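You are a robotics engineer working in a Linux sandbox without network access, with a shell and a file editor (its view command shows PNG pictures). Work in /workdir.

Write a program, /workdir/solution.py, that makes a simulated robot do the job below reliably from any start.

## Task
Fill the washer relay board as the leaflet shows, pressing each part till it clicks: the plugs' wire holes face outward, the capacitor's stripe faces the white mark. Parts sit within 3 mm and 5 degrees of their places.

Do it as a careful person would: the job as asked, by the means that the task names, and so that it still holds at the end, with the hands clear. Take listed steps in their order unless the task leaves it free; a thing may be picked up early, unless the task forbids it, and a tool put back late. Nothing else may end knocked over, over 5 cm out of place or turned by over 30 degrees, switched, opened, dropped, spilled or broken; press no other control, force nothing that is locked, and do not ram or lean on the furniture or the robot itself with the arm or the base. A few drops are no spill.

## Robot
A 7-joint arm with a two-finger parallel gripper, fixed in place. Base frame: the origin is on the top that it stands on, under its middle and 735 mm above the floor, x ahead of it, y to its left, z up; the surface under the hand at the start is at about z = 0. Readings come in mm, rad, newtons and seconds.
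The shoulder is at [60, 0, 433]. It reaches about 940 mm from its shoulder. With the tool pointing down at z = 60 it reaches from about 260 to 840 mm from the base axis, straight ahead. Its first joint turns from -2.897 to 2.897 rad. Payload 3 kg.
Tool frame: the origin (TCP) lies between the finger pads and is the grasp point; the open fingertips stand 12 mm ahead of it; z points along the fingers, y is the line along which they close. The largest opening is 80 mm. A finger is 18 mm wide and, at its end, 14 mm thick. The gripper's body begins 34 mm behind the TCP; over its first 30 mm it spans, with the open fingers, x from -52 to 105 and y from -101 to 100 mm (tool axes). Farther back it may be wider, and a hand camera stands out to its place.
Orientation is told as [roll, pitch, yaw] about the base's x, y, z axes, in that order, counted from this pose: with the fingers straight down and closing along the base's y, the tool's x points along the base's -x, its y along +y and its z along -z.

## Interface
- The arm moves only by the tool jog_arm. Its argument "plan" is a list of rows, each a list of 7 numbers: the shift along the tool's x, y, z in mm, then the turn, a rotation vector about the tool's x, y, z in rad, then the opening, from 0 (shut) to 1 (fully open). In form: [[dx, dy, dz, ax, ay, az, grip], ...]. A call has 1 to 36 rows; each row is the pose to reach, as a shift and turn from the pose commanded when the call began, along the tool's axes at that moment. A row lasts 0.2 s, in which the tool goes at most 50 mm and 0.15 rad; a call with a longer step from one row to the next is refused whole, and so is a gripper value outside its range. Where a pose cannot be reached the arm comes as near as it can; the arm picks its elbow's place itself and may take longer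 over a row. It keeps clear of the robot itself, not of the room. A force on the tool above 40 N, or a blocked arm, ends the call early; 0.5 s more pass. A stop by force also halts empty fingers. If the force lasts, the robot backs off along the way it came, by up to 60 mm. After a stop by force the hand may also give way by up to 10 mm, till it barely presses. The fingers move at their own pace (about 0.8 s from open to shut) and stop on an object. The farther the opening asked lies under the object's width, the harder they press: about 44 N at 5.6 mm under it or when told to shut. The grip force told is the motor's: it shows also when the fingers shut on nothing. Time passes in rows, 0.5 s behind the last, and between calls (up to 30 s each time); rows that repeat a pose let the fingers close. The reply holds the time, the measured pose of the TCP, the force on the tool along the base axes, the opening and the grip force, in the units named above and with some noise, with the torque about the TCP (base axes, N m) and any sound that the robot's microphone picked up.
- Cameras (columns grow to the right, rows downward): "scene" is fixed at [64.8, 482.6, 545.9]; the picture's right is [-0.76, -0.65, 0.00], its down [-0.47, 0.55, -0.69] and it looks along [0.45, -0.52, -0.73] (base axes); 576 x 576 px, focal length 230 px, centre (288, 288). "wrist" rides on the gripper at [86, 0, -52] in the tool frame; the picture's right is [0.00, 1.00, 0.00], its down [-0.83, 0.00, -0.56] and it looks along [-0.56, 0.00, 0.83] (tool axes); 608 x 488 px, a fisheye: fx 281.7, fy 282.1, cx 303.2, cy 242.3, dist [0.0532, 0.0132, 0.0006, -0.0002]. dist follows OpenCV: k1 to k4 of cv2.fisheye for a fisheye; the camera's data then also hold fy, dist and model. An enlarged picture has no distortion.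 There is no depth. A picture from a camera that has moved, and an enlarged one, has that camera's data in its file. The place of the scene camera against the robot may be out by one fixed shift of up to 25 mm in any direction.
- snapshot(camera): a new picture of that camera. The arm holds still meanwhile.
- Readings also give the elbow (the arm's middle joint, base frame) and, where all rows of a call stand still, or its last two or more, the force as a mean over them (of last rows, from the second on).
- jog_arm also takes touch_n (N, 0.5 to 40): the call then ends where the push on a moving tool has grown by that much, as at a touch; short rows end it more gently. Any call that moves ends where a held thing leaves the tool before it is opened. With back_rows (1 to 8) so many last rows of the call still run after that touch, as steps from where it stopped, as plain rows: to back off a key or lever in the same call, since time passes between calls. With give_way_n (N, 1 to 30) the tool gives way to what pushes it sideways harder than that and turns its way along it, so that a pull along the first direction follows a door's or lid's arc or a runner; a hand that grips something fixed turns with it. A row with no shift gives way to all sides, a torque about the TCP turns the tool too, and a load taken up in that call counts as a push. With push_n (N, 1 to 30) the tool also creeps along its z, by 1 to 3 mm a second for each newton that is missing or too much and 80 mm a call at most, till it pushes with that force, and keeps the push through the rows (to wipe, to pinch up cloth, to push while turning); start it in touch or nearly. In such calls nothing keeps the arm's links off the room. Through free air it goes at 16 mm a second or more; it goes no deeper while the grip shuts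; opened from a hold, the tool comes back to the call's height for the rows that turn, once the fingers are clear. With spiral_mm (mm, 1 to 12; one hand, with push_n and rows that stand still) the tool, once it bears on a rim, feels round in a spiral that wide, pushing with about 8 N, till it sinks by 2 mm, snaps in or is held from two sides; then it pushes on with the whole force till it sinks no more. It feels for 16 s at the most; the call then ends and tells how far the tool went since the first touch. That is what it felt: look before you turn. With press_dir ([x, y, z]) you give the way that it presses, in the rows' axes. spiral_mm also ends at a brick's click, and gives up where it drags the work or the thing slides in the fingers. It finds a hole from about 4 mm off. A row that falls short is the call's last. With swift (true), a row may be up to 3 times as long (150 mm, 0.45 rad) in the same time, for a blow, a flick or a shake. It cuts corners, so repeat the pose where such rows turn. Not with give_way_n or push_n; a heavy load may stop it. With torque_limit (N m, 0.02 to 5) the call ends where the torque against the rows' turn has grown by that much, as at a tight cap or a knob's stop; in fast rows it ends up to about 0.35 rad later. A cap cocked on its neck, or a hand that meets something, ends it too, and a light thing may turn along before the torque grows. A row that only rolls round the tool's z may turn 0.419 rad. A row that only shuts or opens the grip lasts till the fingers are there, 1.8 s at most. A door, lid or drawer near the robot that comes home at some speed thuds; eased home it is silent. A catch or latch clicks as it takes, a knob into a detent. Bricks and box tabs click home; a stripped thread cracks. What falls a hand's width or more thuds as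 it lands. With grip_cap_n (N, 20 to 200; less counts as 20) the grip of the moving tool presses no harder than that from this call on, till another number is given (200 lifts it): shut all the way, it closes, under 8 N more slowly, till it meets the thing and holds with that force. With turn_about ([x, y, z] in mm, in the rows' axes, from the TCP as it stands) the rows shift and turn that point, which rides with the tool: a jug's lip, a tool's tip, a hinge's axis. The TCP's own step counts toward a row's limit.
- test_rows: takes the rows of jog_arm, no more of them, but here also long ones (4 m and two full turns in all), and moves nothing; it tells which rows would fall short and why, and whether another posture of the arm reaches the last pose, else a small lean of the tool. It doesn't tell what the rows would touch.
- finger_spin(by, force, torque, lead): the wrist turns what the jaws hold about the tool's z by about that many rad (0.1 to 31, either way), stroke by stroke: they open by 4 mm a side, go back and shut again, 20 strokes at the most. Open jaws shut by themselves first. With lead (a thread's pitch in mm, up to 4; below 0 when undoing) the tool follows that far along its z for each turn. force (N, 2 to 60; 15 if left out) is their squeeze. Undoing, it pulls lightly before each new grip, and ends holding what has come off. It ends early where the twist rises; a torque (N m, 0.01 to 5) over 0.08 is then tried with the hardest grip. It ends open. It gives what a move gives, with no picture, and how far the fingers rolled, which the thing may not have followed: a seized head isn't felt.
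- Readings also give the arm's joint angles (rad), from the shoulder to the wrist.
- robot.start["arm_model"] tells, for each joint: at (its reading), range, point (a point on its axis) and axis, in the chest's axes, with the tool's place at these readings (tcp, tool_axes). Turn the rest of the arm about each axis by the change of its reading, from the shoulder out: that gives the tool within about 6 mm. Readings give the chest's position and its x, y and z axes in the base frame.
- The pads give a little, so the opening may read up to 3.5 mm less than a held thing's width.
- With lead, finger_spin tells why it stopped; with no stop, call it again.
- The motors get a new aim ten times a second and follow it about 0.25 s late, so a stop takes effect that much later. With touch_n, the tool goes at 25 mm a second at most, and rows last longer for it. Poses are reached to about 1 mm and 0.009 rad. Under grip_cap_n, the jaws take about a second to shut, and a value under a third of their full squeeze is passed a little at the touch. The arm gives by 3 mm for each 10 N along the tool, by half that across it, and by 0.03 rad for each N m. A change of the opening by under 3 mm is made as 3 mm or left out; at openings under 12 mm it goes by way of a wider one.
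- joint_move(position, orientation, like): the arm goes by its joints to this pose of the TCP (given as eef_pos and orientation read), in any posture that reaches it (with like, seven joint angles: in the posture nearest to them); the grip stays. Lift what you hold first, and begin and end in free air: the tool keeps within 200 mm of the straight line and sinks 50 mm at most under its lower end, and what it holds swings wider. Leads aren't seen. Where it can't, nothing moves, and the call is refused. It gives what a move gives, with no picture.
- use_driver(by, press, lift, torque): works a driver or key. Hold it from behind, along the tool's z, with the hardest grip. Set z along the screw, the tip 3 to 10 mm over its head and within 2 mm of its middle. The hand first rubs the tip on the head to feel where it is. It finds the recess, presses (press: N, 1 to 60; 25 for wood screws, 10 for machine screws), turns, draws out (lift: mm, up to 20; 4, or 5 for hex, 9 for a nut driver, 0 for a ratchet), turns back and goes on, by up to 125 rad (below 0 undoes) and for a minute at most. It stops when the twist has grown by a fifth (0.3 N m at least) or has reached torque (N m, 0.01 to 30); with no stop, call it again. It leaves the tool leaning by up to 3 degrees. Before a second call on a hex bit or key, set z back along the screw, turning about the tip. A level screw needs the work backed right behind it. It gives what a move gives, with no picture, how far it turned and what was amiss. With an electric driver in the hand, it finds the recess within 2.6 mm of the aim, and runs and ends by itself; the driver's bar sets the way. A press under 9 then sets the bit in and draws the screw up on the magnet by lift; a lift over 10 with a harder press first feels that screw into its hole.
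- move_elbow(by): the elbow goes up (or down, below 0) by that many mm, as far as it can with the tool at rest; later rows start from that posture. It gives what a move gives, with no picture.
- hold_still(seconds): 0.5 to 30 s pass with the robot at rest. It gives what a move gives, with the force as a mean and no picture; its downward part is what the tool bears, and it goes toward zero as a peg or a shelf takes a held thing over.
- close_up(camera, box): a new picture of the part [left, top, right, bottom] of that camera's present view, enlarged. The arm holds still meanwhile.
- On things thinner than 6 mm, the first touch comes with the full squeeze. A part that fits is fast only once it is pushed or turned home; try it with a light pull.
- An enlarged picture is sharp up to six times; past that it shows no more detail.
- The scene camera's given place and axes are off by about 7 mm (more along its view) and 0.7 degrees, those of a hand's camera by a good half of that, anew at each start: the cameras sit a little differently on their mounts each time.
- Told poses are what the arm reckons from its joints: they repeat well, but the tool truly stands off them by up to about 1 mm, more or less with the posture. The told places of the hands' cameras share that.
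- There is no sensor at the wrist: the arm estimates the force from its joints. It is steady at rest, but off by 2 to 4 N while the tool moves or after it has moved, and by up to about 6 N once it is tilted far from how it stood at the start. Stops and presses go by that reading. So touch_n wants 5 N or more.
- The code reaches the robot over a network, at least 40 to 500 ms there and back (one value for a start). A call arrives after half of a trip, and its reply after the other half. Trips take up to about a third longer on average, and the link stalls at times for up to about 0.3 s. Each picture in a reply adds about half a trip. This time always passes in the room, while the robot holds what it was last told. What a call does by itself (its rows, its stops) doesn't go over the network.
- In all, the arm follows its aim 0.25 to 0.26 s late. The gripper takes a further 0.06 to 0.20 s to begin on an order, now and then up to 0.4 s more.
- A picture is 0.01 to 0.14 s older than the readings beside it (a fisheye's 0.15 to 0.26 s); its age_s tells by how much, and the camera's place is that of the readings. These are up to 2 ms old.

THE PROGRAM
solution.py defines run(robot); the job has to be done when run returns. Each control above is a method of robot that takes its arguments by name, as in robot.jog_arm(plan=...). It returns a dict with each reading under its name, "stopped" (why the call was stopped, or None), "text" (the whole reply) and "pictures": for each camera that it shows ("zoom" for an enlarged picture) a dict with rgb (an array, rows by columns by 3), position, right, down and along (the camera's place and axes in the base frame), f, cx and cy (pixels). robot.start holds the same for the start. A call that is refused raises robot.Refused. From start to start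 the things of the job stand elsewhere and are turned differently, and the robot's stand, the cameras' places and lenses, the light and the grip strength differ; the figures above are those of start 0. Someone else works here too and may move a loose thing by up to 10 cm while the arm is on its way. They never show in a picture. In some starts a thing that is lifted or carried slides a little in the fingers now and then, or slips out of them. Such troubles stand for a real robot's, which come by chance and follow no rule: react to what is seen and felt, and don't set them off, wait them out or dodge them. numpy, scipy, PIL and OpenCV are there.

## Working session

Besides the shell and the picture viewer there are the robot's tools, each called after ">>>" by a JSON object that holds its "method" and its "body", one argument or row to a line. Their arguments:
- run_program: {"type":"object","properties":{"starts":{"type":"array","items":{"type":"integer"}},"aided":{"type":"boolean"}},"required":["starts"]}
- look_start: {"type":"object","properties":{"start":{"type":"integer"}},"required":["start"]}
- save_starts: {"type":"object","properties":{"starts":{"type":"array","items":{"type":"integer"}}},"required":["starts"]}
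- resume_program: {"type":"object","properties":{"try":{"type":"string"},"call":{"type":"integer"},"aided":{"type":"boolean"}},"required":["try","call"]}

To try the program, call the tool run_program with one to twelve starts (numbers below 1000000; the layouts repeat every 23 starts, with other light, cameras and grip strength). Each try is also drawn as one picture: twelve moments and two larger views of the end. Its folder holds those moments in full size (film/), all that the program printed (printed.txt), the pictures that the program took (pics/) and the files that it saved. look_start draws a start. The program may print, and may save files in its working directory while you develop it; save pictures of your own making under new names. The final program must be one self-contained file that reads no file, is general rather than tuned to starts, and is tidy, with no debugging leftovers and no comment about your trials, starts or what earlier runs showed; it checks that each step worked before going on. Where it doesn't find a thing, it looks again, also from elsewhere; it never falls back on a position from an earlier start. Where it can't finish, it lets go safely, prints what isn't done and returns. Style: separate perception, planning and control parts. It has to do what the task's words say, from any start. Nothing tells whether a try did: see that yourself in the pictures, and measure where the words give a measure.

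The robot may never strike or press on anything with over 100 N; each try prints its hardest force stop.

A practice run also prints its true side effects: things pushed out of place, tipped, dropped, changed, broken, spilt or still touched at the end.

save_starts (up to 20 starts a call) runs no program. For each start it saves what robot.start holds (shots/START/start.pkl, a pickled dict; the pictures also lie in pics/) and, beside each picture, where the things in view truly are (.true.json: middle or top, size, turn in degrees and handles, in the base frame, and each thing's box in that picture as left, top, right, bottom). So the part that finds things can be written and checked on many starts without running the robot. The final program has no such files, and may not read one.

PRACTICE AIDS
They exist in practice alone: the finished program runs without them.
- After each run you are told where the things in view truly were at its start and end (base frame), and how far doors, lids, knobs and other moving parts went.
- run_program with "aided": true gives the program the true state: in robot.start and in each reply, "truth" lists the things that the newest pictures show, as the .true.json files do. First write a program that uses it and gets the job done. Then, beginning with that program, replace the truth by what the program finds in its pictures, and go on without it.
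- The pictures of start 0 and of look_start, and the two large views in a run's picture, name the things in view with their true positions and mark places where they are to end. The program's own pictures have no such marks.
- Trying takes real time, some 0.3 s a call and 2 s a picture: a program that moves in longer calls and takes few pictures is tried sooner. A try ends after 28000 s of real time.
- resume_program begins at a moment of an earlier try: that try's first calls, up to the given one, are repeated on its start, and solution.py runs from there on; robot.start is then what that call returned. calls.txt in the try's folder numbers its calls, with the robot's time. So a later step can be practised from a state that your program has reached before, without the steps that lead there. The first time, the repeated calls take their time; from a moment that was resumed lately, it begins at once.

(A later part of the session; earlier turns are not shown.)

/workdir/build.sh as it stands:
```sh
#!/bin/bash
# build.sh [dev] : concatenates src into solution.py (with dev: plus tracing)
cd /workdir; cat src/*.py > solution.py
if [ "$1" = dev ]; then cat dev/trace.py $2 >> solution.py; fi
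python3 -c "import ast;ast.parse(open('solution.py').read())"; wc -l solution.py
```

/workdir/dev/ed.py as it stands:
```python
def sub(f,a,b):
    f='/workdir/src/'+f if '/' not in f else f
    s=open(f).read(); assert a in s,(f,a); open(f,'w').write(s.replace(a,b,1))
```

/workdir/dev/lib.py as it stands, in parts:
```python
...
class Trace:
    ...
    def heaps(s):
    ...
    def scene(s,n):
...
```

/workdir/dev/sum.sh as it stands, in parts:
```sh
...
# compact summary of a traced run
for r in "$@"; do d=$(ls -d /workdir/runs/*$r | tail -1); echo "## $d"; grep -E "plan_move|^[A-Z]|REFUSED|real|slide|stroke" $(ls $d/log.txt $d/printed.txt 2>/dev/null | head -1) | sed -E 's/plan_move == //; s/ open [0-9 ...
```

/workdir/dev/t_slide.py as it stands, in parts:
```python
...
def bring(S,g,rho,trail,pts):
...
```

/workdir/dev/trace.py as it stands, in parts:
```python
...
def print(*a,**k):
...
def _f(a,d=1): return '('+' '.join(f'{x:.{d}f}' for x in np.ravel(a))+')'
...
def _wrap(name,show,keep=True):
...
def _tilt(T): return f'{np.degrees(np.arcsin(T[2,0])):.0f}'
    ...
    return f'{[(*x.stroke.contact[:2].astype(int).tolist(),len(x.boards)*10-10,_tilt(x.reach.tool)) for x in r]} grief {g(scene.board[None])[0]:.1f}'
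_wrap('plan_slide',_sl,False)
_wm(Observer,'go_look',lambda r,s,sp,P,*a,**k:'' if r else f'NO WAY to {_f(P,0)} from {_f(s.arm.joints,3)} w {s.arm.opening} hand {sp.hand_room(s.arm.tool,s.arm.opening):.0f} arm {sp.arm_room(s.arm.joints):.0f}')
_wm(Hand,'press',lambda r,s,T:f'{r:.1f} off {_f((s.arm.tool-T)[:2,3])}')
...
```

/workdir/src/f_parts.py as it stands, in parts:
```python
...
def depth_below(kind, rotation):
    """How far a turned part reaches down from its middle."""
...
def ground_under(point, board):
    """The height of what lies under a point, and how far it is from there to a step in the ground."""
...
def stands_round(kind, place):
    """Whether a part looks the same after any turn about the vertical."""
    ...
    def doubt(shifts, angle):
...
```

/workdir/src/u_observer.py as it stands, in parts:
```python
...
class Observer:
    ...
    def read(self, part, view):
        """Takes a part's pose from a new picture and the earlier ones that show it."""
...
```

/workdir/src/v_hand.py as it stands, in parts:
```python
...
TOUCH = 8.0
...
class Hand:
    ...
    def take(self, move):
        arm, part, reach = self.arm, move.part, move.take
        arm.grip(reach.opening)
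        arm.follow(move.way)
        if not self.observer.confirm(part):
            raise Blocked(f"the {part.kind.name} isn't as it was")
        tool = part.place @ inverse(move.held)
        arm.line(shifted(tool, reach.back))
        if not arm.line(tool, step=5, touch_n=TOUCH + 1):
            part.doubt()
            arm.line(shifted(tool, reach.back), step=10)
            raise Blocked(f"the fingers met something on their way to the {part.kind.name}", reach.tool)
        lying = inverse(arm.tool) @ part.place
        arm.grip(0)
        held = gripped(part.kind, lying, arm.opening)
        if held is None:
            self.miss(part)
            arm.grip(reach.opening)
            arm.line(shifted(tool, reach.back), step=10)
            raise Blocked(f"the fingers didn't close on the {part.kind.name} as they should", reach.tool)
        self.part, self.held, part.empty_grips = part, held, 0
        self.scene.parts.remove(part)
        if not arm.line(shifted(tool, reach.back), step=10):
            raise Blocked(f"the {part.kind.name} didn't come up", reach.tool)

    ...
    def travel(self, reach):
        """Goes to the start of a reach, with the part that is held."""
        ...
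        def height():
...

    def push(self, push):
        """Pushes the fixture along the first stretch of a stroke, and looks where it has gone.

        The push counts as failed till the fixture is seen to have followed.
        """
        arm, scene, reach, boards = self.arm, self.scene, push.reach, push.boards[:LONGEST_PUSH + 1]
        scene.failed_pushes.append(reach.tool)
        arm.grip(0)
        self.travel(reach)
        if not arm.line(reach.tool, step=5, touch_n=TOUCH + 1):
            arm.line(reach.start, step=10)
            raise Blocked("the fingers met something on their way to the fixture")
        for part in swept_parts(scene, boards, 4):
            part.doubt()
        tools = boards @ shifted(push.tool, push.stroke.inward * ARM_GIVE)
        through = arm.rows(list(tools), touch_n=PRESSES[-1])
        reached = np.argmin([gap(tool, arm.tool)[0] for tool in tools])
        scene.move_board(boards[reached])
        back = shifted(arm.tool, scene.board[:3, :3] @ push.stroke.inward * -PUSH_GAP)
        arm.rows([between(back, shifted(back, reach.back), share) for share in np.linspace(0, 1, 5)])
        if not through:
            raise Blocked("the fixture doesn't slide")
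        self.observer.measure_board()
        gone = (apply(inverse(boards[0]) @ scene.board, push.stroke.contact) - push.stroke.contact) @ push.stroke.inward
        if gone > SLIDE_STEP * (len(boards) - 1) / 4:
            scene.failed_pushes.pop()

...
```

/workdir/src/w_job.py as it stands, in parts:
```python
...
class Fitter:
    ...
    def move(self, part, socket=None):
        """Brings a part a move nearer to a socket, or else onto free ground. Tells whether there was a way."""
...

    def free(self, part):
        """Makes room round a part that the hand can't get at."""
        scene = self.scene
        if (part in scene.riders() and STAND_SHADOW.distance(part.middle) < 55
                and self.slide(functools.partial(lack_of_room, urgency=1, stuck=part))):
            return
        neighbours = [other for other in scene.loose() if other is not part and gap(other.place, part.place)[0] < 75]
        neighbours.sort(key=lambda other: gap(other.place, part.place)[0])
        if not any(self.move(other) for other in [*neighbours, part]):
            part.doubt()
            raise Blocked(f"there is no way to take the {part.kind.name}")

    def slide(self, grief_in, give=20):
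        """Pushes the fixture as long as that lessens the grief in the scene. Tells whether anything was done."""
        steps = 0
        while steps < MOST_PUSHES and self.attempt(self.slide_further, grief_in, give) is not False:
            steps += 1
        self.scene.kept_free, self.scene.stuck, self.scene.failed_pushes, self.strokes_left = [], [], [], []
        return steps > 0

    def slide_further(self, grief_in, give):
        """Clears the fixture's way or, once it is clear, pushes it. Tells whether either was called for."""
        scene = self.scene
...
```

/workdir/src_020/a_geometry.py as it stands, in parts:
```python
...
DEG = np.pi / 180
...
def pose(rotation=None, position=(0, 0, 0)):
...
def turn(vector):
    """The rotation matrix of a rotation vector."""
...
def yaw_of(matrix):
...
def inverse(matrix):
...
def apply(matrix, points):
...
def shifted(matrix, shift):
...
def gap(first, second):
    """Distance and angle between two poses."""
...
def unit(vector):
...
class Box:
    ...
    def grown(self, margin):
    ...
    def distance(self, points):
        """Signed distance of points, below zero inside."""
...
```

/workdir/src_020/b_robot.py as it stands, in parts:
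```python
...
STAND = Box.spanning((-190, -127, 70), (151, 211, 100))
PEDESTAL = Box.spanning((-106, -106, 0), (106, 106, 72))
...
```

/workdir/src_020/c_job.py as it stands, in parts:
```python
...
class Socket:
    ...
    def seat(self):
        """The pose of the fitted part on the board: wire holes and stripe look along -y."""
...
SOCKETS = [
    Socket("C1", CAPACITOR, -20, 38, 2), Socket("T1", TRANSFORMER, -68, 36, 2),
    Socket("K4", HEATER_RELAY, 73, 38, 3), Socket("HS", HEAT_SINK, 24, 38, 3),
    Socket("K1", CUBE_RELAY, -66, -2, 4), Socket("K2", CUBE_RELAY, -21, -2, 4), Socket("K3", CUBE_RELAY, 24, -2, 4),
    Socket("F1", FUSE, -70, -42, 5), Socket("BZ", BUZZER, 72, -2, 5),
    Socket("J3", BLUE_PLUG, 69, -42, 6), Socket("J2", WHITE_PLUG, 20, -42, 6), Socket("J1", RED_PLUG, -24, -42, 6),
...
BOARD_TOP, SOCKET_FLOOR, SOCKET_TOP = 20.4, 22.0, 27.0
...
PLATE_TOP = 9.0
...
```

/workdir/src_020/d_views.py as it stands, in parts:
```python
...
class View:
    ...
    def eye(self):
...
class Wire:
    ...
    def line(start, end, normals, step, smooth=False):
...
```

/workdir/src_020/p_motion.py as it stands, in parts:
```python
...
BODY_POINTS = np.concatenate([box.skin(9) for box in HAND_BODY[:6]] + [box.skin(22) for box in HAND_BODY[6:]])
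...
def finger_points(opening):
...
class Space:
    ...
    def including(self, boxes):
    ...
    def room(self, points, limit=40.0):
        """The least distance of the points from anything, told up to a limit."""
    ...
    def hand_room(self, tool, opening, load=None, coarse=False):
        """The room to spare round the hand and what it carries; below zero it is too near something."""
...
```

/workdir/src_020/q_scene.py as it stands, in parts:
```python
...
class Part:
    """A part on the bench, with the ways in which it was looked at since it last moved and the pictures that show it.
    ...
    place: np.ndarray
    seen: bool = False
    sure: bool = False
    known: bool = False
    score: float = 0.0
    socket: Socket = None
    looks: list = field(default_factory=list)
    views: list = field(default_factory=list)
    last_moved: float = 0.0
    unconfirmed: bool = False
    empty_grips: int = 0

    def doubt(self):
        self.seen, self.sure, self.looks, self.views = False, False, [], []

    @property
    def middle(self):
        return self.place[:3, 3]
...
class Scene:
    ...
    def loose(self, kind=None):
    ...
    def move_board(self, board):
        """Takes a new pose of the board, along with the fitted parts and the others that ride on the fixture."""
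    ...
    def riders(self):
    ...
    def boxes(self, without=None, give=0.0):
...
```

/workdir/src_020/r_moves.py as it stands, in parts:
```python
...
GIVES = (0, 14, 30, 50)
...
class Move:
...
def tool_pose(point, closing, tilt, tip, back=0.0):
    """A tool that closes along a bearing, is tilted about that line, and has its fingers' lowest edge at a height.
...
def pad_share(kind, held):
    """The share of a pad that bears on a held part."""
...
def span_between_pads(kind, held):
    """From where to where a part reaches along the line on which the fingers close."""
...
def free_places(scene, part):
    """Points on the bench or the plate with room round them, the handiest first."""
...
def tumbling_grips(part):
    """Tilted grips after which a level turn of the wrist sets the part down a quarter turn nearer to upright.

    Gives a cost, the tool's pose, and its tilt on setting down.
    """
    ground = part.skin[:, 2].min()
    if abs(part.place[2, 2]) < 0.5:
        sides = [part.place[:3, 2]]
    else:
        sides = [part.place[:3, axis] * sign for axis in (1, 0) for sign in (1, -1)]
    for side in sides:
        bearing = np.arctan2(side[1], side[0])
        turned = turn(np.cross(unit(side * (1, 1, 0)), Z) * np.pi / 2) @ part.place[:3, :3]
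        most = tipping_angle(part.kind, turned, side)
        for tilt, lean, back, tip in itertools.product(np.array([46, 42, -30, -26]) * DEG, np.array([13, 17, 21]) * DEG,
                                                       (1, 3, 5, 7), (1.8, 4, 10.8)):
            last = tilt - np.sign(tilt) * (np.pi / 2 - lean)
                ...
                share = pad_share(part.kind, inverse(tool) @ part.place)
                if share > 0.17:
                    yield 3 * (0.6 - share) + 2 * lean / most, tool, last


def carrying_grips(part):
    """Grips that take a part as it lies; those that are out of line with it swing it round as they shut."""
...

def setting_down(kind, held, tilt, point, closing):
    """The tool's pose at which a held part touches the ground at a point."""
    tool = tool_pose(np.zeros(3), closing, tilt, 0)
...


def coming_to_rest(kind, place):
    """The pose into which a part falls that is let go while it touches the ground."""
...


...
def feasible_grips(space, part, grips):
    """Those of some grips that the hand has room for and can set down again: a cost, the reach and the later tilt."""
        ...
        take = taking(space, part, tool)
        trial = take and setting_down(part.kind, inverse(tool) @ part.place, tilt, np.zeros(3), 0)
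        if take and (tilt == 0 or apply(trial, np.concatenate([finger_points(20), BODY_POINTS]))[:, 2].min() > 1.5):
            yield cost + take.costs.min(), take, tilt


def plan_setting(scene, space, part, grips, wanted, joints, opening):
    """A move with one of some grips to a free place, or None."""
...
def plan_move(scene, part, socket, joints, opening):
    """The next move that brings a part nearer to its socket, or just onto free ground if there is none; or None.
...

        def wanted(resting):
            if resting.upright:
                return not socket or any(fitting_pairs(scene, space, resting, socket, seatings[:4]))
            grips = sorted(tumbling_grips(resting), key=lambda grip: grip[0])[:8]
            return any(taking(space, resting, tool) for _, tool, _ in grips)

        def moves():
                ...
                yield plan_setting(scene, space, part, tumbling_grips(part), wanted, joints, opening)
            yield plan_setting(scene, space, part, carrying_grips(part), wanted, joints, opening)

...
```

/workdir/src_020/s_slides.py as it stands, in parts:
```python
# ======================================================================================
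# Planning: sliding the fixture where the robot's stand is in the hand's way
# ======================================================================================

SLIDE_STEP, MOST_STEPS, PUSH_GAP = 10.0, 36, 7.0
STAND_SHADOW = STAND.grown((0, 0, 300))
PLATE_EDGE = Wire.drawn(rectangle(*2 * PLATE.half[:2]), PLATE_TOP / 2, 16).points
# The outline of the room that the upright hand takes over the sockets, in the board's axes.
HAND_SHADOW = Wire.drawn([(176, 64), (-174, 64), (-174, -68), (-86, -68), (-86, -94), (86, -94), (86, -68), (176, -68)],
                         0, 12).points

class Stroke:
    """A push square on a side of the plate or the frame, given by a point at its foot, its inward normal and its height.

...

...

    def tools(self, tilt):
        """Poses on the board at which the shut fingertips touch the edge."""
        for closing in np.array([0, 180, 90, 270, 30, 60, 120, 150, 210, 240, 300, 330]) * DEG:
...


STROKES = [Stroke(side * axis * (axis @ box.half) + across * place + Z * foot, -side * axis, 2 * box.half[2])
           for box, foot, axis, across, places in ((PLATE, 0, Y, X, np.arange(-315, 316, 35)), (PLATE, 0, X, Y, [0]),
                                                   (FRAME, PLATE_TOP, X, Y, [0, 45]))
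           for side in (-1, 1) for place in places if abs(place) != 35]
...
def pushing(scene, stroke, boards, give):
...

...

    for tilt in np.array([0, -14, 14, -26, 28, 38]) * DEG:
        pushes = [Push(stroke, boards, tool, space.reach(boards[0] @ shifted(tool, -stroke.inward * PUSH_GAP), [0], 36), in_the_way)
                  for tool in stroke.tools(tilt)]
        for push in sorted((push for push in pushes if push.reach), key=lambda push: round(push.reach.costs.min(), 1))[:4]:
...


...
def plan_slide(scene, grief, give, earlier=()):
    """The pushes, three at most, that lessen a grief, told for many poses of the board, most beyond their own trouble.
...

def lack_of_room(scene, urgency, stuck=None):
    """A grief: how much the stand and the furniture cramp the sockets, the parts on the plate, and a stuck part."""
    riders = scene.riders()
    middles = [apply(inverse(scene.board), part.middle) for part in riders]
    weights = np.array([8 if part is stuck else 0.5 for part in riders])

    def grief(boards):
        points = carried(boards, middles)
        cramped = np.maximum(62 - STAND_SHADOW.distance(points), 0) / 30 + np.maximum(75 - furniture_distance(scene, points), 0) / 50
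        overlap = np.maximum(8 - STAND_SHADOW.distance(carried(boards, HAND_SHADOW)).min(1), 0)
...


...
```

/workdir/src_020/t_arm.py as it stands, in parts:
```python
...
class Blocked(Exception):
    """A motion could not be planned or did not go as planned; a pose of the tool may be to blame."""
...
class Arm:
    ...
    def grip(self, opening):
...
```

```bash
cd /workdir && for f in runs/02[01]_*/log.txt; do awk -v f=$f '/plan_move/{pm=$0} /left the tool/ && !/^Trouble/{print substr(f,6,12), "|", pm, "|", $1,$2,$4,$5,$6}' $f; done | sed 's/plan_move == //' | cut -c1-170; echo; cat runs/02[01]_*/log.txt | grep plan_move | grep -v NONE | sed -E 's/.*== [^ ]+ //; s/ open.*//; s/tilt (-?[0-9]+)>(-?[0-9]+)/\1 \2/' | awk '{k=($(NF-1)==$NF)?"carry":"tumble"; $(NF-1)="";$NF=""; c[$0 k]++} END{for(x in c)print x,c[x]}' | sort; sed -n 84,92p runs/021_start251/log.txt | cut -c1-200
```

```text
020_start215 | 682 K2 cube relay FIT tilt 0>0 open 33 to (228 -94 42)  | 691 joint_move [213.4, -290.3, 70.3]
020_start215 | 901 BZ buzzer FIT tilt 0>0 open 30 to (228 -187 42)  | 910 joint_move [366.8, 21.8, 82.3]
020_start218 | 273 T1 transformer SET tilt 14>14 open 53 to (442 169 31) [14s] | 281 jog_arm [260.6, 173.7, 63.3]
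020_start218 | 842 J1 red plug FIT tilt -30>-30 open 27 to (189 -90 45)  | 866 joint_move [439.5, -8.9, 70.2]
020_start229 | 582 F1 fuse carrier SET tilt 42>-31 open 39 to (437 220 18)  | 596 joint_move [406.9, 216.6, 43.5]
021_start245 | 510 K1 cube relay FIT tilt 0>0 open 33 to (228 -149 42) [4s] | 524 joint_move [241.7, -125.1, 84.4]
021_start245 | 561 K1 cube relay FIT tilt 0>0 open 33 to (229 -149 42)  | 570 joint_move [244.9, -99.5, 66.9]
021_start245 | 992 J2 white plug FIT tilt 0>0 open 27 to (188 -235 42)  | 1002 joint_move [346.8, -70.8, 76.4]
021_start246 | 435 K2 cube relay SET tilt -30>47 open 33 to (373 4 18) [4s] | 447 joint_move [341.6, 9.0, 75.8]
021_start247 | 374 HS heat sink SET tilt -30>47 open 42 to (443 29 20)  | 386 joint_move [436.6, 21.5, 44.7]
021_start247 | 410 HS heat sink SET tilt -30>47 open 42 to (443 -1 20) [4s] | 422 joint_move [439.6, -8.6, 74.4]
021_start247 | 1016 J1 red plug FIT tilt -12>-12 open 27 to (215 -94 44)  | 1026 joint_move [233.6, -268.9, 63.9]
021_start248 | 231 T1 transformer SET tilt -27>-27 open 46 to (20 431 32) [5s] | 241 joint_move [238.7, 712.9, 63.8]
021_start248 | 382 K3 cube relay SET tilt -30>47 open 33 to (26 410 16) [3s] | 396 joint_move [29.4, 411.7, 63.1]
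021_start250 | 692 J3 blue plug SET tilt -26>47 open 37 to (296 -148 26)  | 705 joint_move [302.0, -206.4, 68.5]
021_start251 | 290 - capacitor SET tilt -26>47 open 32 to (81 581 20)  | 302 jog_arm [338.1, 331.2, 46.1]
021_start251 | 529 HS heat sink SET tilt 46>-31 open 42 to (110 439 20) [3s] | 540 joint_move [190.6, 508.7, 53.5]
021_start251 | 568 HS heat sink SET tilt 46>-31 open 42 to (104 446 17) [3s] | 580 joint_move [171.4, 480.7, 50.5]
021_start251 | 650 HS heat sink SET tilt -30>47 open 42 to (93 431 20)  | 662 joint_move [178.9, 384.2, 52.6]

blue plug FIT  carry 23
blue plug SET  carry 10
blue plug SET  tumble 23
buzzer FIT  carry 26
buzzer SET  carry 15
buzzer SET  tumble 5
capacitor FIT  carry 24
capacitor SET  carry 20
capacitor SET  tumble 28
cube relay FIT  carry 75
cube relay SET  carry 31
cube relay SET  tumble 56
fuse carrier FIT  carry 24
fuse carrier SET  carry 8
fuse carrier SET  tumble 23
heat sink FIT  carry 26
heat sink SET  carry 20
heat sink SET  tumble 21
heater relay FIT  carry 24
heater relay SET  carry 7
heater relay SET  tumble 22
red plug FIT  carry 26
red plug SET  carry 10
red plug SET  tumble 24
transformer FIT  carry 24
transformer SET  carry 17
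transformer SET  tumble 1
white plug FIT  carry 24
white plug SET  carry 22
white plug SET  tumble 19
290 plan_move == - capacitor SET tilt -26>47 open 32 to (81 581 20) 
298 relocate capacitor 0.76 d(0.0 -0.1 0.0) 0.3 
302     jog_arm {} [338.1, 331.2, 46.1] F [-1.1, 1.1, -3.3] w 0.0 stopped in row 4: the held thing left the tool  
Trouble: the capacitor didn't come up.
303 go_look NO WAY to (163 150 27) from (1.325 0.693 -0.354 2.358 2.307 0.475 -2.576) w 40.0 hand -21 arm 15
303 go_look NO WAY to (163 150 27) from (1.325 0.693 -0.354 2.358 2.307 0.475 -2.576) w 40.0 hand -21 arm 15
303 go_look NO WAY to (163 150 27) from (1.325 0.693 -0.354 2.358 2.307 0.475 -2.576) w 40.0 hand -21 arm 15
310 fit_board 0.68 (-3.2 -0.7 0.3)(0.2 0.2 -0.0) 
310 measure_board stroke-> (-6,-8,-14.9)
```

```bash
cd /workdir && export OMP_NUM_THREADS=1 OPENBLAS_NUM_THREADS=1 && cat > /tmp/e.py <<'EOF'
exec(open('dev/ed.py').read())
sub('src/s_slides.py','''# Planning: sliding the fixture where the robot's stand is in the hand's way
''','''# Planning: pushing the fixture, or a part, where the hand has no room
''')
sub('src/s_slides.py','''SLIDE_STEP, MOST_STEPS, PUSH_GAP = 10.0, 36, 7.0
''','''SLIDE_STEP, MOST_STEPS, PUSH_GAP, NUDGE_GAP = 10.0, 36, 7.0, 2.5
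PUSH_TILTS = np.array([0, -14, 14, -26, 28, 38]) * DEG
''')
sub('src/s_slides.py','''class Stroke:
''','''def pushing_tools(foot, way, top, tilt):
    """Poses at which the shut fingertips touch a thing to push it along a way, given a point at its foot and its height."""
    for closing in np.array([0, 180, 90, 270, 30, 60, 120, 150, 210, 240, 300, 330]) * DEG:
        tool = tool_pose(np.zeros(3), np.arctan2(way[1], way[0]) + np.pi / 2 + closing, tilt, foot[2] + 3.2)
        tips = apply(tool, finger_points(0))
        tips = tips[tips[:, 2] < top + 2]
        ahead = tips @ way
        yield shifted(tool, (foot - tips[ahead > ahead.max() - 1].mean(0)) * (1, 1, 0))


def nudges(space, part):
    """Ways to shove a part along the ground with the shut fingertips: a cost, the reach and the part's shift."""
    skin, around = part.skin, space.including([part.box])
    least = min(space.room(skin + Z), 0) - 0.5
    faces = [unit(axis * (side, side, 0)) for axis in part.place[:3, :3].T for side in (1, -1) if abs(axis[2]) < 0.75]
    faces = faces[-2:] if part.rolls else faces
    for way in faces + [turn(Z * bearing) @ X for bearing in np.arange(0, 360, 30) * DEG]:
        askew = 0 if stands_round(part.kind, part.place) else 1 - max(way @ face for face in faces)
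        foot = (part.middle + way * ((skin - part.middle) @ way).min()) * (1, 1, 0) + Z * max(skin[:, 2].min(), 0)
        tools = (tool for tilt in PUSH_TILTS for tool in pushing_tools(foot, way, skin[:, 2].max(), tilt))
        reaches = filter(None, (around.reach(shifted(tool, -way * NUDGE_GAP), [0], 36) for tool in tools))
        for reach in itertools.islice(reaches, 4):
            for length in np.arange(6, 61, 6):
                if (space.room(skin + Z + way * length) < least
                        or space.hand_room(shifted(reach.tool, way * (length + NUDGE_GAP)), 0) < 0):
                    break
                if length % 12 == 0:
                    yield reach.costs.min() + 6 * askew + length / 60, reach, way * length


def plan_nudge(scene, part):
    """The reach and the shift of a nudge after which the hand can take a part, or None."""
    space, options, grip_costs = scene.space(part, GIVES[1]), [], {}
    for cost, reach, shift in sorted(nudges(space, part), key=lambda nudge: nudge[0])[:60]:
        if shift.tobytes() not in grip_costs:
            moved = Part(part.kind, shifted(part.place, shift), seen=True)
            grips = itertools.islice(feasible_grips(space, moved, carrying_grips(moved)), 6)
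            grip_costs[shift.tobytes()] = np.mean(([grip[0] for grip in grips] + [9] * 6)[:6])
        if grip_costs[shift.tobytes()] < 9:
            options.append((cost + grip_costs[shift.tobytes()], reach, shift))
    return min(options, key=lambda option: option[0])[1:] if options else None


class Stroke:
''')
s=open('src/s_slides.py').read()
a=s.index('''
    def tools(self, tilt):'''); b=s.index('''

STROKES = ''')
open('src/s_slides.py','w').write(s[:a]+s[b:])
sub('src/s_slides.py',"    for tilt in np.array([0, -14, 14, -26, 28, 38]) * DEG:\n        pushes","    for tilt in PUSH_TILTS:\n        pushes")
sub('src/s_slides.py',"for tool in stroke.tools(tilt)]","for tool in pushing_tools(stroke.contact, stroke.inward, stroke.top, tilt)]")
sub('src/s_slides.py','''def lack_of_room(scene, urgency, stuck=None):
    """A grief: how much the stand and the furniture cramp the sockets, the parts on the plate, and a stuck part."""''','''def lack_of_room(scene, urgency, stuck=None, wanted=ELBOW_ROOM):
    """A grief: how much the stand and the furniture cramp the sockets and the parts on the plate.

    A stuck part counts most, and wants a distance of its own from the stand.
    """''')
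sub('src/s_slides.py','''    weights = np.array([8 if part is stuck else 0.5 for part in riders])
''','''    weights = np.array([8 if part is stuck else 0.5 for part in riders])
    rooms = np.array([wanted if part is stuck else ELBOW_ROOM for part in riders])
''')
sub('src/s_slides.py',"np.maximum(62 - STAND_SHADOW","np.maximum(rooms - STAND_SHADOW")
sub('src/s_slides.py','''STAND_SHADOW = STAND.grown((0, 0, 300))
''','''STAND_SHADOW = STAND.grown((0, 0, 300))
# At these distances from the stand, the hand can take a part with its narrow side to it, and turned any way.
ELBOW_ROOM, FULL_ROOM = 62.0, 125.0
''')
sub('src/v_hand.py','''    def push(self, push):''','''    def come_beside(self, reach, what):
        """Brings the shut fingertips down beside something that is to be pushed."""
        arm = self.arm
        arm.grip(0)
        self.travel(reach)
        if not arm.line(reach.tool, step=5, touch_n=TOUCH + 1):
            arm.line(reach.start, step=10)
            raise Blocked(f"the fingers met something on their way to the {what}", reach.tool)

    def nudge(self, part, reach, shift):
        """Shoves a part along the ground."""
        arm, way = self.arm, unit(shift)
        self.come_beside(reach, part.kind.name)
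        through = arm.line(shifted(reach.tool, shift + way * NUDGE_GAP), step=3, touch_n=TOUCH + 2)
        part.place = shifted(part.place, way * max((arm.tool - reach.tool)[:3, 3] @ way - NUDGE_GAP, 0))
        part.doubt()
        arm.line(shifted(arm.tool, -way * NUDGE_GAP), step=3)
        arm.line(shifted(arm.aim, reach.back), step=9)
        if not through:
            raise Blocked(f"the {part.kind.name} doesn't slide", reach.tool)

    def push(self, push):''')
sub('src/v_hand.py','''        arm.grip(0)
        self.travel(reach)
        if not arm.line(reach.tool, step=5, touch_n=TOUCH + 1):
            arm.line(reach.start, step=10)
            raise Blocked("the fingers met something on their way to the fixture")
''','''        self.come_beside(reach, "fixture")
''')
s=open('src/w_job.py').read()
a=s.index('    def free(self, part):'); b=s.index('    def slide(self, grief_in')
open('src/w_job.py','w').write(s[:a]+'''    def free(self, part):
        """Makes room round a part that the hand can't get at, by the first means that is possible."""
        neighbours = [other for other in self.scene.loose() if other is not part and gap(other.place, part.place)[0] < 75]
        neighbours.sort(key=lambda other: gap(other.place, part.place)[0])
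        if not (self.draw_out(part, ELBOW_ROOM) or any(self.move(other) for other in [*neighbours, part])
                or self.nudge(part) or self.draw_out(part, FULL_ROOM)):
            part.doubt()
            raise Blocked(f"there is no way to take the {part.kind.name}")

    def nudge(self, part):
        """Shoves a part to where it can be taken. Tells whether there was a way."""
        nudge = plan_nudge(self.scene, part)
        if nudge:
            self.hand.nudge(part, *nudge)
        return bool(nudge)

    def draw_out(self, part, distance):
        """Slides the fixture to bring a part on it to a distance from the stand. Tells whether anything was done."""
        return (part in self.scene.riders() and STAND_SHADOW.distance(part.middle) < distance - 7
                and self.slide(functools.partial(lack_of_room, urgency=1, stuck=part, wanted=distance)))

'''+s[b:])
EOF
python3 /tmp/e.py; cat dev/t_plan.py; cat > /tmp/x.py <<'EOF'
exec(open('/workdir/dev/lib.py').read())
T=Trace('021_start251')
S,part,sock,q,w=T.scene(1028)
t=time.time(); r=plan_nudge(S,part); print(time.time()-t, r[0].tool, r[0].costs.min(), r[1])
part.place=shifted(part.place,r[1]); m=plan_move(S,part,sock,q,w); print(m and (m.take.tool,m.take.costs.min()))
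for p in S.loose():
    m=plan_move(S,p,[s for s in SOCKETS if s.kind is p.kind][0],q,w); print(p.kind.name,m and m.take.costs.min())
S,part,sock,q,w=T.scene(1028)
t=time.time(); P=plan_slide(S,lack_of_room(S,1,part,FULL_ROOM),20); print(time.time()-t,[(p.stroke.contact,len(p.boards)) for p in P])
EOF
python3 /tmp/x.py
```

```text
exec(open('/workdir/dev/lib.py').read())
def desc(T): return f"{np.degrees(np.arcsin(T[2,0])):.0f}"
def dry(S,k,q=np.array([0,-.2,0,2.3,0,1.0,-.3])):
    t0=time.time(); log=[]
    for s in SOCKETS:
        row=''
        for it in range(5):
            for p in S.loose(s.kind):
                m=plan_move(S,p,s,q,80)
                if m: break
            if not m: row+='NOPLAN'+str(apply(inverse(S.home),p.middle).round()); S.parts.remove(p); break
            q=m.bring.joints[m.bring.costs_from(m.way[-1]).argmin()]
            if m.socket: p.place,p.socket=S.board@s.seat,s; row+='I'+(desc(m.bring.tool) if abs(m.bring.tool[2,0])>.01 else ''); break
            flip=abs(m.rests[2,2]-p.place[2,2])>.7 and lean_of(p.kind,p.place)<.09
            row+=('F' if flip else 'M')+desc(m.take.tool)+','; p.place=m.rests
        log.append(s.name+':'+row)
    print(k,round(time.time()-t0),' '.join(log),flush=True)
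if __name__=='__main__' and sys.argv[0].endswith('t_plan.py'):
    for k in map(int,sys.argv[1:]): dry(scene_of(k),k)
21.95126724243164 [[  0.97   -0.     -0.242 227.249]
 [ -0.     -1.      0.     50.512]
 [ -0.242   0.     -0.97   26.016]
 [  0.      0.      0.      1.   ]] 0.5118166251445473 [24.  0.  0.]
(array([[ -0.08 ,  -0.997,   0.   , 272.085],
       [ -0.997,   0.08 ,   0.   ,  50.512],
       [  0.   ,   0.   ,  -1.   ,  24.998],
       [  0.   ,   0.   ,   0.   ,   1.   ]]), np.float64(0.06449886107473868))
blue plug 0.06449886107473868
red plug 0.03872015375731047
white plug 0.6674580833809844
12.693463563919067 [(array([-280.,   80.,    0.]), 5), (array([-335.,    0.,    0.]), 8), (array([280., -80.,   0.]), 5)]
```

```bash
cd /workdir && export OMP_NUM_THREADS=1 OPENBLAS_NUM_THREADS=1 && cat > dev/t_stress.py <<'EOF'
exec(open('/workdir/dev/lib.py').read())
RUNS=sorted(glob.glob('/workdir/runs/02[01]_start*'))
def case(seed):
    rng=np.random.default_rng(seed); r=RUNS[rng.integers(len(RUNS))]; T=Trace(r)
    ns=[e[0] for e in T.log if e[1]=='scene' and e[2]['socket'] is not None]
    n=ns[rng.integers(len(ns))]; S,part,sock,q,w=T.scene(n)
    if sock is None or q is None: return None
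    S.mishaps=[]; drop=seed%2
    for _ in range(300):
        a=rng.uniform(0,2*np.pi)
        if drop: P=part.middle+(apply(S.board,sock.seat[:3,3])-part.middle)*rng.uniform(0,1)+turn(Z*a)@X*rng.uniform(0,50)
        else: P=part.middle+turn(Z*a)@X*rng.uniform(30,100)
        R=turn(Z*rng.uniform(0,2*np.pi))@([np.eye(3),turn(X*np.pi/2),turn(X*-np.pi/2),turn(Y*np.pi/2),turn(X*np.pi)][rng.integers(5)] if drop else part.place[:3,:3])
        g,step=ground_under(P,S.board)
        if g==SOCKET_FLOOR:
            if not drop: continue
            g=SOCKET_TOP
        elif step<9: continue
        new=Part(part.kind,pose(R,(*P[:2],g+depth_below(part.kind,R))),True,True,True)
        sk=new.skin+Z*.3
        if min(b.distance(sk).min() for b in S.boxes(part)+[PEDESTAL])<0 or S.heaps.distance(P*(1,1,0))<0 or STAND_SHADOW.distance(P)<0: continue
        part.place=new.place; return r,n,S,part,sock,q,w,drop
def solve(S,part,sock,q,w):
    row=''
    for it in range(8):
        m=plan_move(S,part,sock,q,w)
        if m and m.socket: return row+'I'
        if m: row+='M'; part.place=m.rests; continue
        if part in S.riders() and STAND_SHADOW.distance(part.middle)<55:
            P=plan_slide(S,lack_of_room(S,1,part),20)
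            if P: row+='S'; S.move_board(P[-1].boards[-1]); continue
        for o in sorted([o for o in S.loose() if o is not part and gap(o.place,part.place)[0]<75],key=lambda o:gap(o.place,part.place)[0])+[part]:
            m=plan_move(S,o,None,q,w)
            if m: row+='m' if o is part else 'o'; o.place=m.rests; break
        if m: continue
        r=plan_nudge(S,part)
        if r: row+='N'; part.place=shifted(part.place,r[1]); continue
        if part in S.riders() and STAND_SHADOW.distance(part.middle)<118:
            P=plan_slide(S,lack_of_room(S,1,part,FULL_ROOM),20)
            if P: row+='W'; S.move_board(P[-1].boards[-1]); continue
        return row+' FAIL'
    return row+' LONG'
if sys.argv[0].endswith('t_stress.py'):
  for seed in range(int(sys.argv[1]),int(sys.argv[2])):
    c=case(seed)
    if not c: continue
    r,n,S,part,sock,q,w,drop=c; L=apply(inverse(S.board),part.middle).round(); d=STAND_SHADOW.distance(part.middle); t=time.time()
    print(seed,r[-3:],n,'drop' if drop else 'moved',part.kind.name,L,'stand %.0f heap %.0f'%(d,S.heaps.distance(part.middle)),solve(S,part,sock,q,w),'%.0fs'%(time.time()-t),flush=True)
EOF
(timeout 560 python3 dev/t_stress.py 0 200 > /tmp/s0.txt 2>&1 & timeout 560 python3 dev/t_stress.py 200 400 > /tmp/s1.txt 2>&1; wait); cat /tmp/s0.txt /tmp/s1.txt | wc -l; grep -h -v -E " M{0,3}I [0-9]+s" /tmp/s0.txt /tmp/s1.txt
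```

```text
248
9 219 694 drop white plug [-11. -55.  36.] stand 24 heap 363 SMMI 18s
39 251 986 drop fuse carrier [232. -12.  14.] stand 115 heap 202 MMMMMMMM LONG 15s
47 209 817 drop blue plug [127. -21.  15.] stand 62 heap 247 NMMI 24s
107 209 746 drop fuse carrier [-44.  57.  32.] stand 234 heap 322  FAIL 6s
125 219 694 drop white plug [-15. -61.  36.] stand 18 heap 364 SMMI 17s
217 245 1036 drop white plug [ 4. 23. 36.] stand 138 heap 364  FAIL 13s
243 249 445 drop cube relay [-129.   -7.   16.] stand 72 heap 239 WMMI 36s
247 216 620 drop buzzer [-2. 15. 35.] stand 95 heap 369 WMMI 20s
261 229 446 drop cube relay [-41.   7.  34.] stand 87 heap 332 WMMI 20s
```

```bash
cd /workdir && export OMP_NUM_THREADS=1 OPENBLAS_NUM_THREADS=1 && cat > /tmp/x.py <<'EOF'
sys_argv=None
import sys; sys.argv=['x']
exec(open('/workdir/dev/t_stress.py').read())
r,n,S,part,sock,q,w,drop=case(39)
print(part.place)
for it in range(4):
    m=plan_move(S,part,sock,q,w)
    print(it,'take',m.take.tool[:3,3],np.degrees(np.arcsin(m.take.tool[2,0])).round(),m.take.costs.min(),'bring',m.bring.tool[:3,3],m.bring.costs.min(),'rests',m.rests[:3,3],m.rests[2,:3],np.degrees(yaw_of(m.rests)))
    part.place=m.rests
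    sp=S.space(part,0); G=list(tumbling_grips(part)); F=list(feasible_grips(sp,part,G)); print('  tumbling',len(G),len(F),[round(f[1].costs.min(),2) for f in F[:30]], len(free_places(S,part)))
    mm=plan_setting(S,sp,part,G,lambda r:True,q,w); print('  any',mm and (mm.take.costs.min(),mm.rests[:3,3]))
EOF
python3 /tmp/x.py
```

```text
[[ -0.879   0.     -0.477 265.598]
 [ -0.477  -0.      0.879 -47.489]
 [  0.      1.      0.     14.5  ]
 [  0.      0.      0.      1.   ]]
0 take [266.076 -48.368  23.2  ] 0.0 0.510102689094043 bring [290.429 -92.987  23.2  ] 0.5187450960657574 rests [289.952 -92.109  14.5  ] [0. 1. 0.] -151.49351563137603
  tumbling 33 0 [] 125
  any None
1 take [290.429 -92.987  23.2  ] 0.0 0.4859997507385317 bring [290.429 -92.987  23.2  ] 0.5187450960657574 rests [289.952 -92.109  14.5  ] [0. 1. 0.] -151.49351563137603
  tumbling 33 0 [] 125
  any None
2 take [290.429 -92.987  23.2  ] 0.0 0.4859997507385317 bring [290.429 -92.987  23.2  ] 0.5187450960657574 rests [289.952 -92.109  14.5  ] [0. 1. 0.] -151.49351563137603
  tumbling 33 0 [] 125
  any None
3 take [290.429 -92.987  23.2  ] 0.0 0.4859997507385317 bring [290.429 -92.987  23.2  ] 0.5187450960657574 rests [289.952 -92.109  14.5  ] [0. 1. 0.] -151.49351563137603
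  tumbling 33 0 [] 125
  any None
```

```bash
cd /workdir && export OMP_NUM_THREADS=1 OPENBLAS_NUM_THREADS=1 && awk '$1>=510 && $1<=640' runs/021_start245/log.txt | grep -v -E "fit_board" | cut -c1-150 | head -40; cat > dev/t_stress_board.py <<'EOF'
import sys; A=sys.argv[1:]; sys.argv=['x']
exec(open('/workdir/dev/t_stress.py').read())
def bcase(seed):
    rng=np.random.default_rng(seed); r=RUNS[rng.integers(len(RUNS))]; T=Trace(r)
    ns=[e[0] for e in T.log if e[1]=='scene' and e[2]['socket'] is not None and e[2]['socket'][1]>3]
    n=ns[rng.integers(len(ns))]; S,part,sock,q,w=T.scene(n)
    if sock is None or q is None: return None
    S.mishaps=[]
    for _ in range(300):
        P=apply(S.board,(rng.uniform(-100,100),rng.uniform(-60,60),0))
        R=turn(Z*rng.uniform(0,2*np.pi))@[np.eye(3),turn(X*np.pi/2),turn(X*-np.pi/2),turn(Y*np.pi/2),turn(X*np.pi)][rng.integers(5)]
        R=turn(unit([*rng.normal(size=2),0])*rng.uniform(0,25)*DEG)@R
        new=Part(part.kind,pose(R,(*P[:2],rng.uniform(21,26)+depth_below(part.kind,R))),True,True,True)
        if min(b.distance(new.skin).min() for b in S.boxes(part)[2:])<0: continue
        part.place=new.place; return r,n,S,part,sock,q,w
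if A:
  for seed in (range(int(A[0]),int(A[1])) if len(A)==2 else map(int,A)):
    c=bcase(seed)
    if not c: continue
    r,n,S,part,sock,q,w=c; L=apply(inverse(S.board),part.middle).round(); t=time.time()
    print(seed,r[-3:],n,part.kind.name,L,'stand %.0f'%STAND_SHADOW.distance(part.middle),solve(S,part,sock,q,w),'%.0fs'%(time.time()-t),flush=True)
EOF
(timeout 400 python3 dev/t_stress_board.py 0 100 > /tmp/s0.txt 2>&1 & timeout 400 python3 dev/t_stress_board.py 100 200 > /tmp/s1.txt 2>&1; wait); cat /tmp/s0.txt /tmp/s1.txt | wc -l; grep -h -v -E " M{0,3}I [0-9]+s" /tmp/s0.txt /tmp/s1.txt
```

```text
510 plan_move == K1 cube relay FIT tilt 0>0 open 33 to (228 -149 42) [4s]
518 relocate cube relay 0.97 d(-0.3 -1.4 0.0) 0.0 
524     joint_move {} [241.7, -125.1, 84.4] F [0.7, -1.1, -1.2] w 0.0 the held thing left the tool  
526     jog_arm {'touch_n': 20} [241.9, -125.1, 104.7] F [-0.2, 0.1, -0.4] w 39.9   
533 measure_board stroke-> (0,0,-0.1)
552 scan cube r:0.81(249 -49) cube r:0.64(230 -236) cube r:0.64(229 -148) cube r:0.60(230 -191) cube r:0.72(144 -57)
555 read_shape cube relay v[555]/555 0.80 (249.4 -49.1 20.5) tilt 0 yaw 87.4 
561 read_shape cube relay v[555, 561]/561 0.84 (249.3 -49.1 20.7) tilt 0 yaw 87.8 
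561 inspect cube relay SURE 2/2 0.84 (249.3 -49.1 20.7) tilt 0 yaw -92.2
561 plan_move == K1 cube relay FIT tilt 0>0 open 33 to (229 -149 42) 
565 relocate cube relay 0.97 d(0.0 -0.4 -0.0) 0.2 
570     joint_move {} [244.9, -99.5, 66.9] F [0.6, -0.5, -0.9] w 0.0 the held thing left the tool  
572     jog_arm {'touch_n': 20} [244.9, -99.2, 111.5] F [0.3, 0.0, -0.4] w 39.9   
579 measure_board stroke-> (-0,-0,-0.1)
598 scan cube r:0.59(229 -233) cube r:0.59(229 -191) cube r:0.60(229 -146) cube r:0.78(248 -73)
602 read_shape cube relay v[602]/602 0.85 (248.5 -73.1 20.6) tilt 0 yaw 88.3 
608 read_shape cube relay v[602, 608]/608 0.86 (248.5 -73.1 20.6) tilt 0 yaw 88.3 
608 inspect cube relay SURE 2/2 0.86 (248.5 -73.1 20.6) tilt 0 yaw -91.7
608 plan_move == K1 cube relay FIT tilt 12>12 open 33 to (228 -149 44) 
615 relocate cube relay 0.99 d(0.5 0.6 -0.0) 0.2 
622 locate_held cube relay 0.75 d(-0.1 0.3 -0.0)(0.0 -0.1 0.0) 
626     jog_arm {'touch_n': 8.0} [227.9, -149.4, 45.2] F [-0.2, -0.3, 0.1] w 18.2 ow 11: the force on the tool changed by as much as was asked  
627     jog_arm {'touch_n': 29.0} [228.5, -149.3, 43.8] F [-1.1, 0.0, 1.0] w 18.2 ow 12: the force on the tool changed by as much as was asked snap 
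627 press -0.3 off (0.3 -0.4)
630 plan_move == K2 cube relay SET tilt 0>0 open 40 to (440 -49 22) [8s]
639 relocate cube relay 0.83 d(-1.1 -0.2 0.0) 0.5 
107
4 245 1112 red plug [ 2. 57. 33.] stand 164 NMMI 16s
9 219 719 red plug [-43.  12.  31.] stand 92 W FAIL 19s
17 245 1064 white plug [-49.  12.  31.] stand 100 W FAIL 27s
31 235 955 red plug [-40.  11.  30.] stand 90 W FAIL 21s
101 216 745 red plug [-95. -53.  34.] stand 27 SMMMI 26s
106 235 986 red plug [-92. -45.  33.] stand 34 SMI 10s
110 237 808 red plug [ 2. 26. 33.] stand 105 W FAIL 20s
111 229 422 cube relay [-39.  13.  34.] stand 93 W FAIL 19s
113 215 570 cube relay [-70. -43.  31.] stand 37 SMMI 15s
121 215 901 buzzer [-40.  39.  31.] stand 118 W FAIL 29s
122 248 699 white plug [-50.   9.  36.] stand 242  FAIL 8s
125 219 719 red plug [ -1. -13.  33.] stand 66 WMMI 19s
134 246 901 red plug [ 1.  5. 33.] stand 122  FAIL 12s
138 243 622 blue plug [57.  7. 31.] stand 87 W FAIL 29s
```

```bash
cd /workdir && export OMP_NUM_THREADS=1 OPENBLAS_NUM_THREADS=1 && cat > /tmp/e.py <<'EOF'
exec(open('dev/ed.py').read())
sub('src/r_moves.py','''                if share > 0.17:
''','''                if share > 0.17 and can_set_down(part, tool, last):
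''')
sub('src/r_moves.py','''def coming_to_rest(kind, place):''','''def can_set_down(part, tool, tilt):
    """Whether the hand stays off the ground when it sets a part down again at a tilt."""
    trial = setting_down(part.kind, inverse(tool) @ part.place, tilt, np.zeros(3), 0)
    return tilt == 0 or apply(trial, np.concatenate([finger_points(20), BODY_POINTS]))[:, 2].min() > 1.5


def coming_to_rest(kind, place):''')
sub('src/r_moves.py','''        trial = take and setting_down(part.kind, inverse(tool) @ part.place, tilt, np.zeros(3), 0)
        if take and (tilt == 0 or apply(trial, np.concatenate([finger_points(20), BODY_POINTS]))[:, 2].min() > 1.5):
''','''        if take and can_set_down(part, tool, tilt):
''')
sub('src/r_moves.py','''        def wanted(resting):
''','''        def wanted(resting):
            if any(gap(resting.place, place) @ np.array([1, 45]) < 20 for place in [part.place, *part.earlier_places]):
                return False
''')
sub('src/q_scene.py','''    last_moved: float = 0.0
''','''    earlier_places: list = field(default_factory=list)
    last_moved: float = 0.0
''')
sub('src/v_hand.py','''        self.scene.parts.remove(part)
''','''        part.earlier_places.append(part.place)
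        self.scene.parts.remove(part)
''')
sub('src/r_moves.py','''def setting_down(kind, held, tilt, point, closing):''','''def lane_grips(part, board):
    """Grips along the lanes between the sockets, for a part that has fallen on the board; they may catch just a corner."""
    if ground_under(part.middle, board)[0] > PLATE_TOP:
        high = part.skin[:, 2].max()
        for bearing, offset, tip in itertools.product(np.arange(0, 360, 90), np.arange(-12, 13, 1.5), (SOCKET_TOP + 1.6, high - 6)):
            closing = yaw_of(board) + bearing * DEG
            tool = tool_pose(part.middle + turn(Z * closing) @ Y * offset, closing, 0, tip)
            tool = tool @ pose(None, Y * np.mean(span_between_pads(part.kind, inverse(tool) @ part.place)))
            share = pad_share(part.kind, inverse(tool) @ part.place)
            if share > 0.05:
                yield 3 + 4 * max(0.45 - share, 0) + abs(offset) / 10, tool, 0


def setting_down(kind, held, tilt, point, closing):''')
sub('src/r_moves.py',"yield plan_setting(scene, space, part, carrying_grips(part), wanted, joints, opening)","yield plan_setting(scene, space, part, [*carrying_grips(part), *lane_grips(part, scene.board)], wanted, joints, opening)")
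sub('dev/t_stress.py',"if m: row+='M'; part.place=m.rests","if m: row+='M'; part.earlier_places.append(part.place); part.place=m.rests")
EOF
python3 /tmp/e.py; (timeout 400 python3 dev/t_stress_board.py 9 17 31 110 111 > /tmp/s0.txt 2>&1 & timeout 400 python3 dev/t_stress_board.py 121 122 134 138 > /tmp/s1.txt 2>&1;  python3 dev/t_stress.py 39 40; python3 dev/t_stress.py 107 108; python3 dev/t_stress.py 217 218; wait); cat /tmp/s0.txt /tmp/s1.txt
```

```text
39 251 986 drop fuse carrier [232. -12.  14.] stand 115 heap 202 MMI 5s
107 209 746 drop fuse carrier [-44.  57.  32.] stand 234 heap 322 MMI 6s
217 245 1036 drop white plug [ 4. 23. 36.] stand 138 heap 364 MI 4s
9 219 719 red plug [-43.  12.  31.] stand 92 WMMI 18s
17 245 1064 white plug [-49.  12.  31.] stand 100 W FAIL 29s
31 235 955 red plug [-40.  11.  30.] stand 90 WMMI 19s
110 237 808 red plug [ 2. 26. 33.] stand 105 MI 4s
111 229 422 cube relay [-39.  13.  34.] stand 93 WMMI 17s
121 215 901 buzzer [-40.  39.  31.] stand 118 W FAIL 42s
122 248 699 white plug [-50.   9.  36.] stand 242 MI 2s
134 246 901 red plug [ 1.  5. 33.] stand 122 MMMI 11s
138 243 622 blue plug [57.  7. 31.] stand 87 MMMI 8s
```

```bash
cd /workdir && python3 - <<'EOF'
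exec(open('dev/ed.py').read())
sub('dev/trace.py',"_wrap('plan_slide',_sl,False)","_wrap('plan_slide',_sl,False)\n_wrap('plan_nudge',lambda r,s,p:f'stroke {p.kind.name} '+('NONE' if not r else f'{_f(r[1])} tilt {_tilt(r[0].tool)}'),False)")
EOF
./build.sh dev
```

```text
3176 solution.py
```

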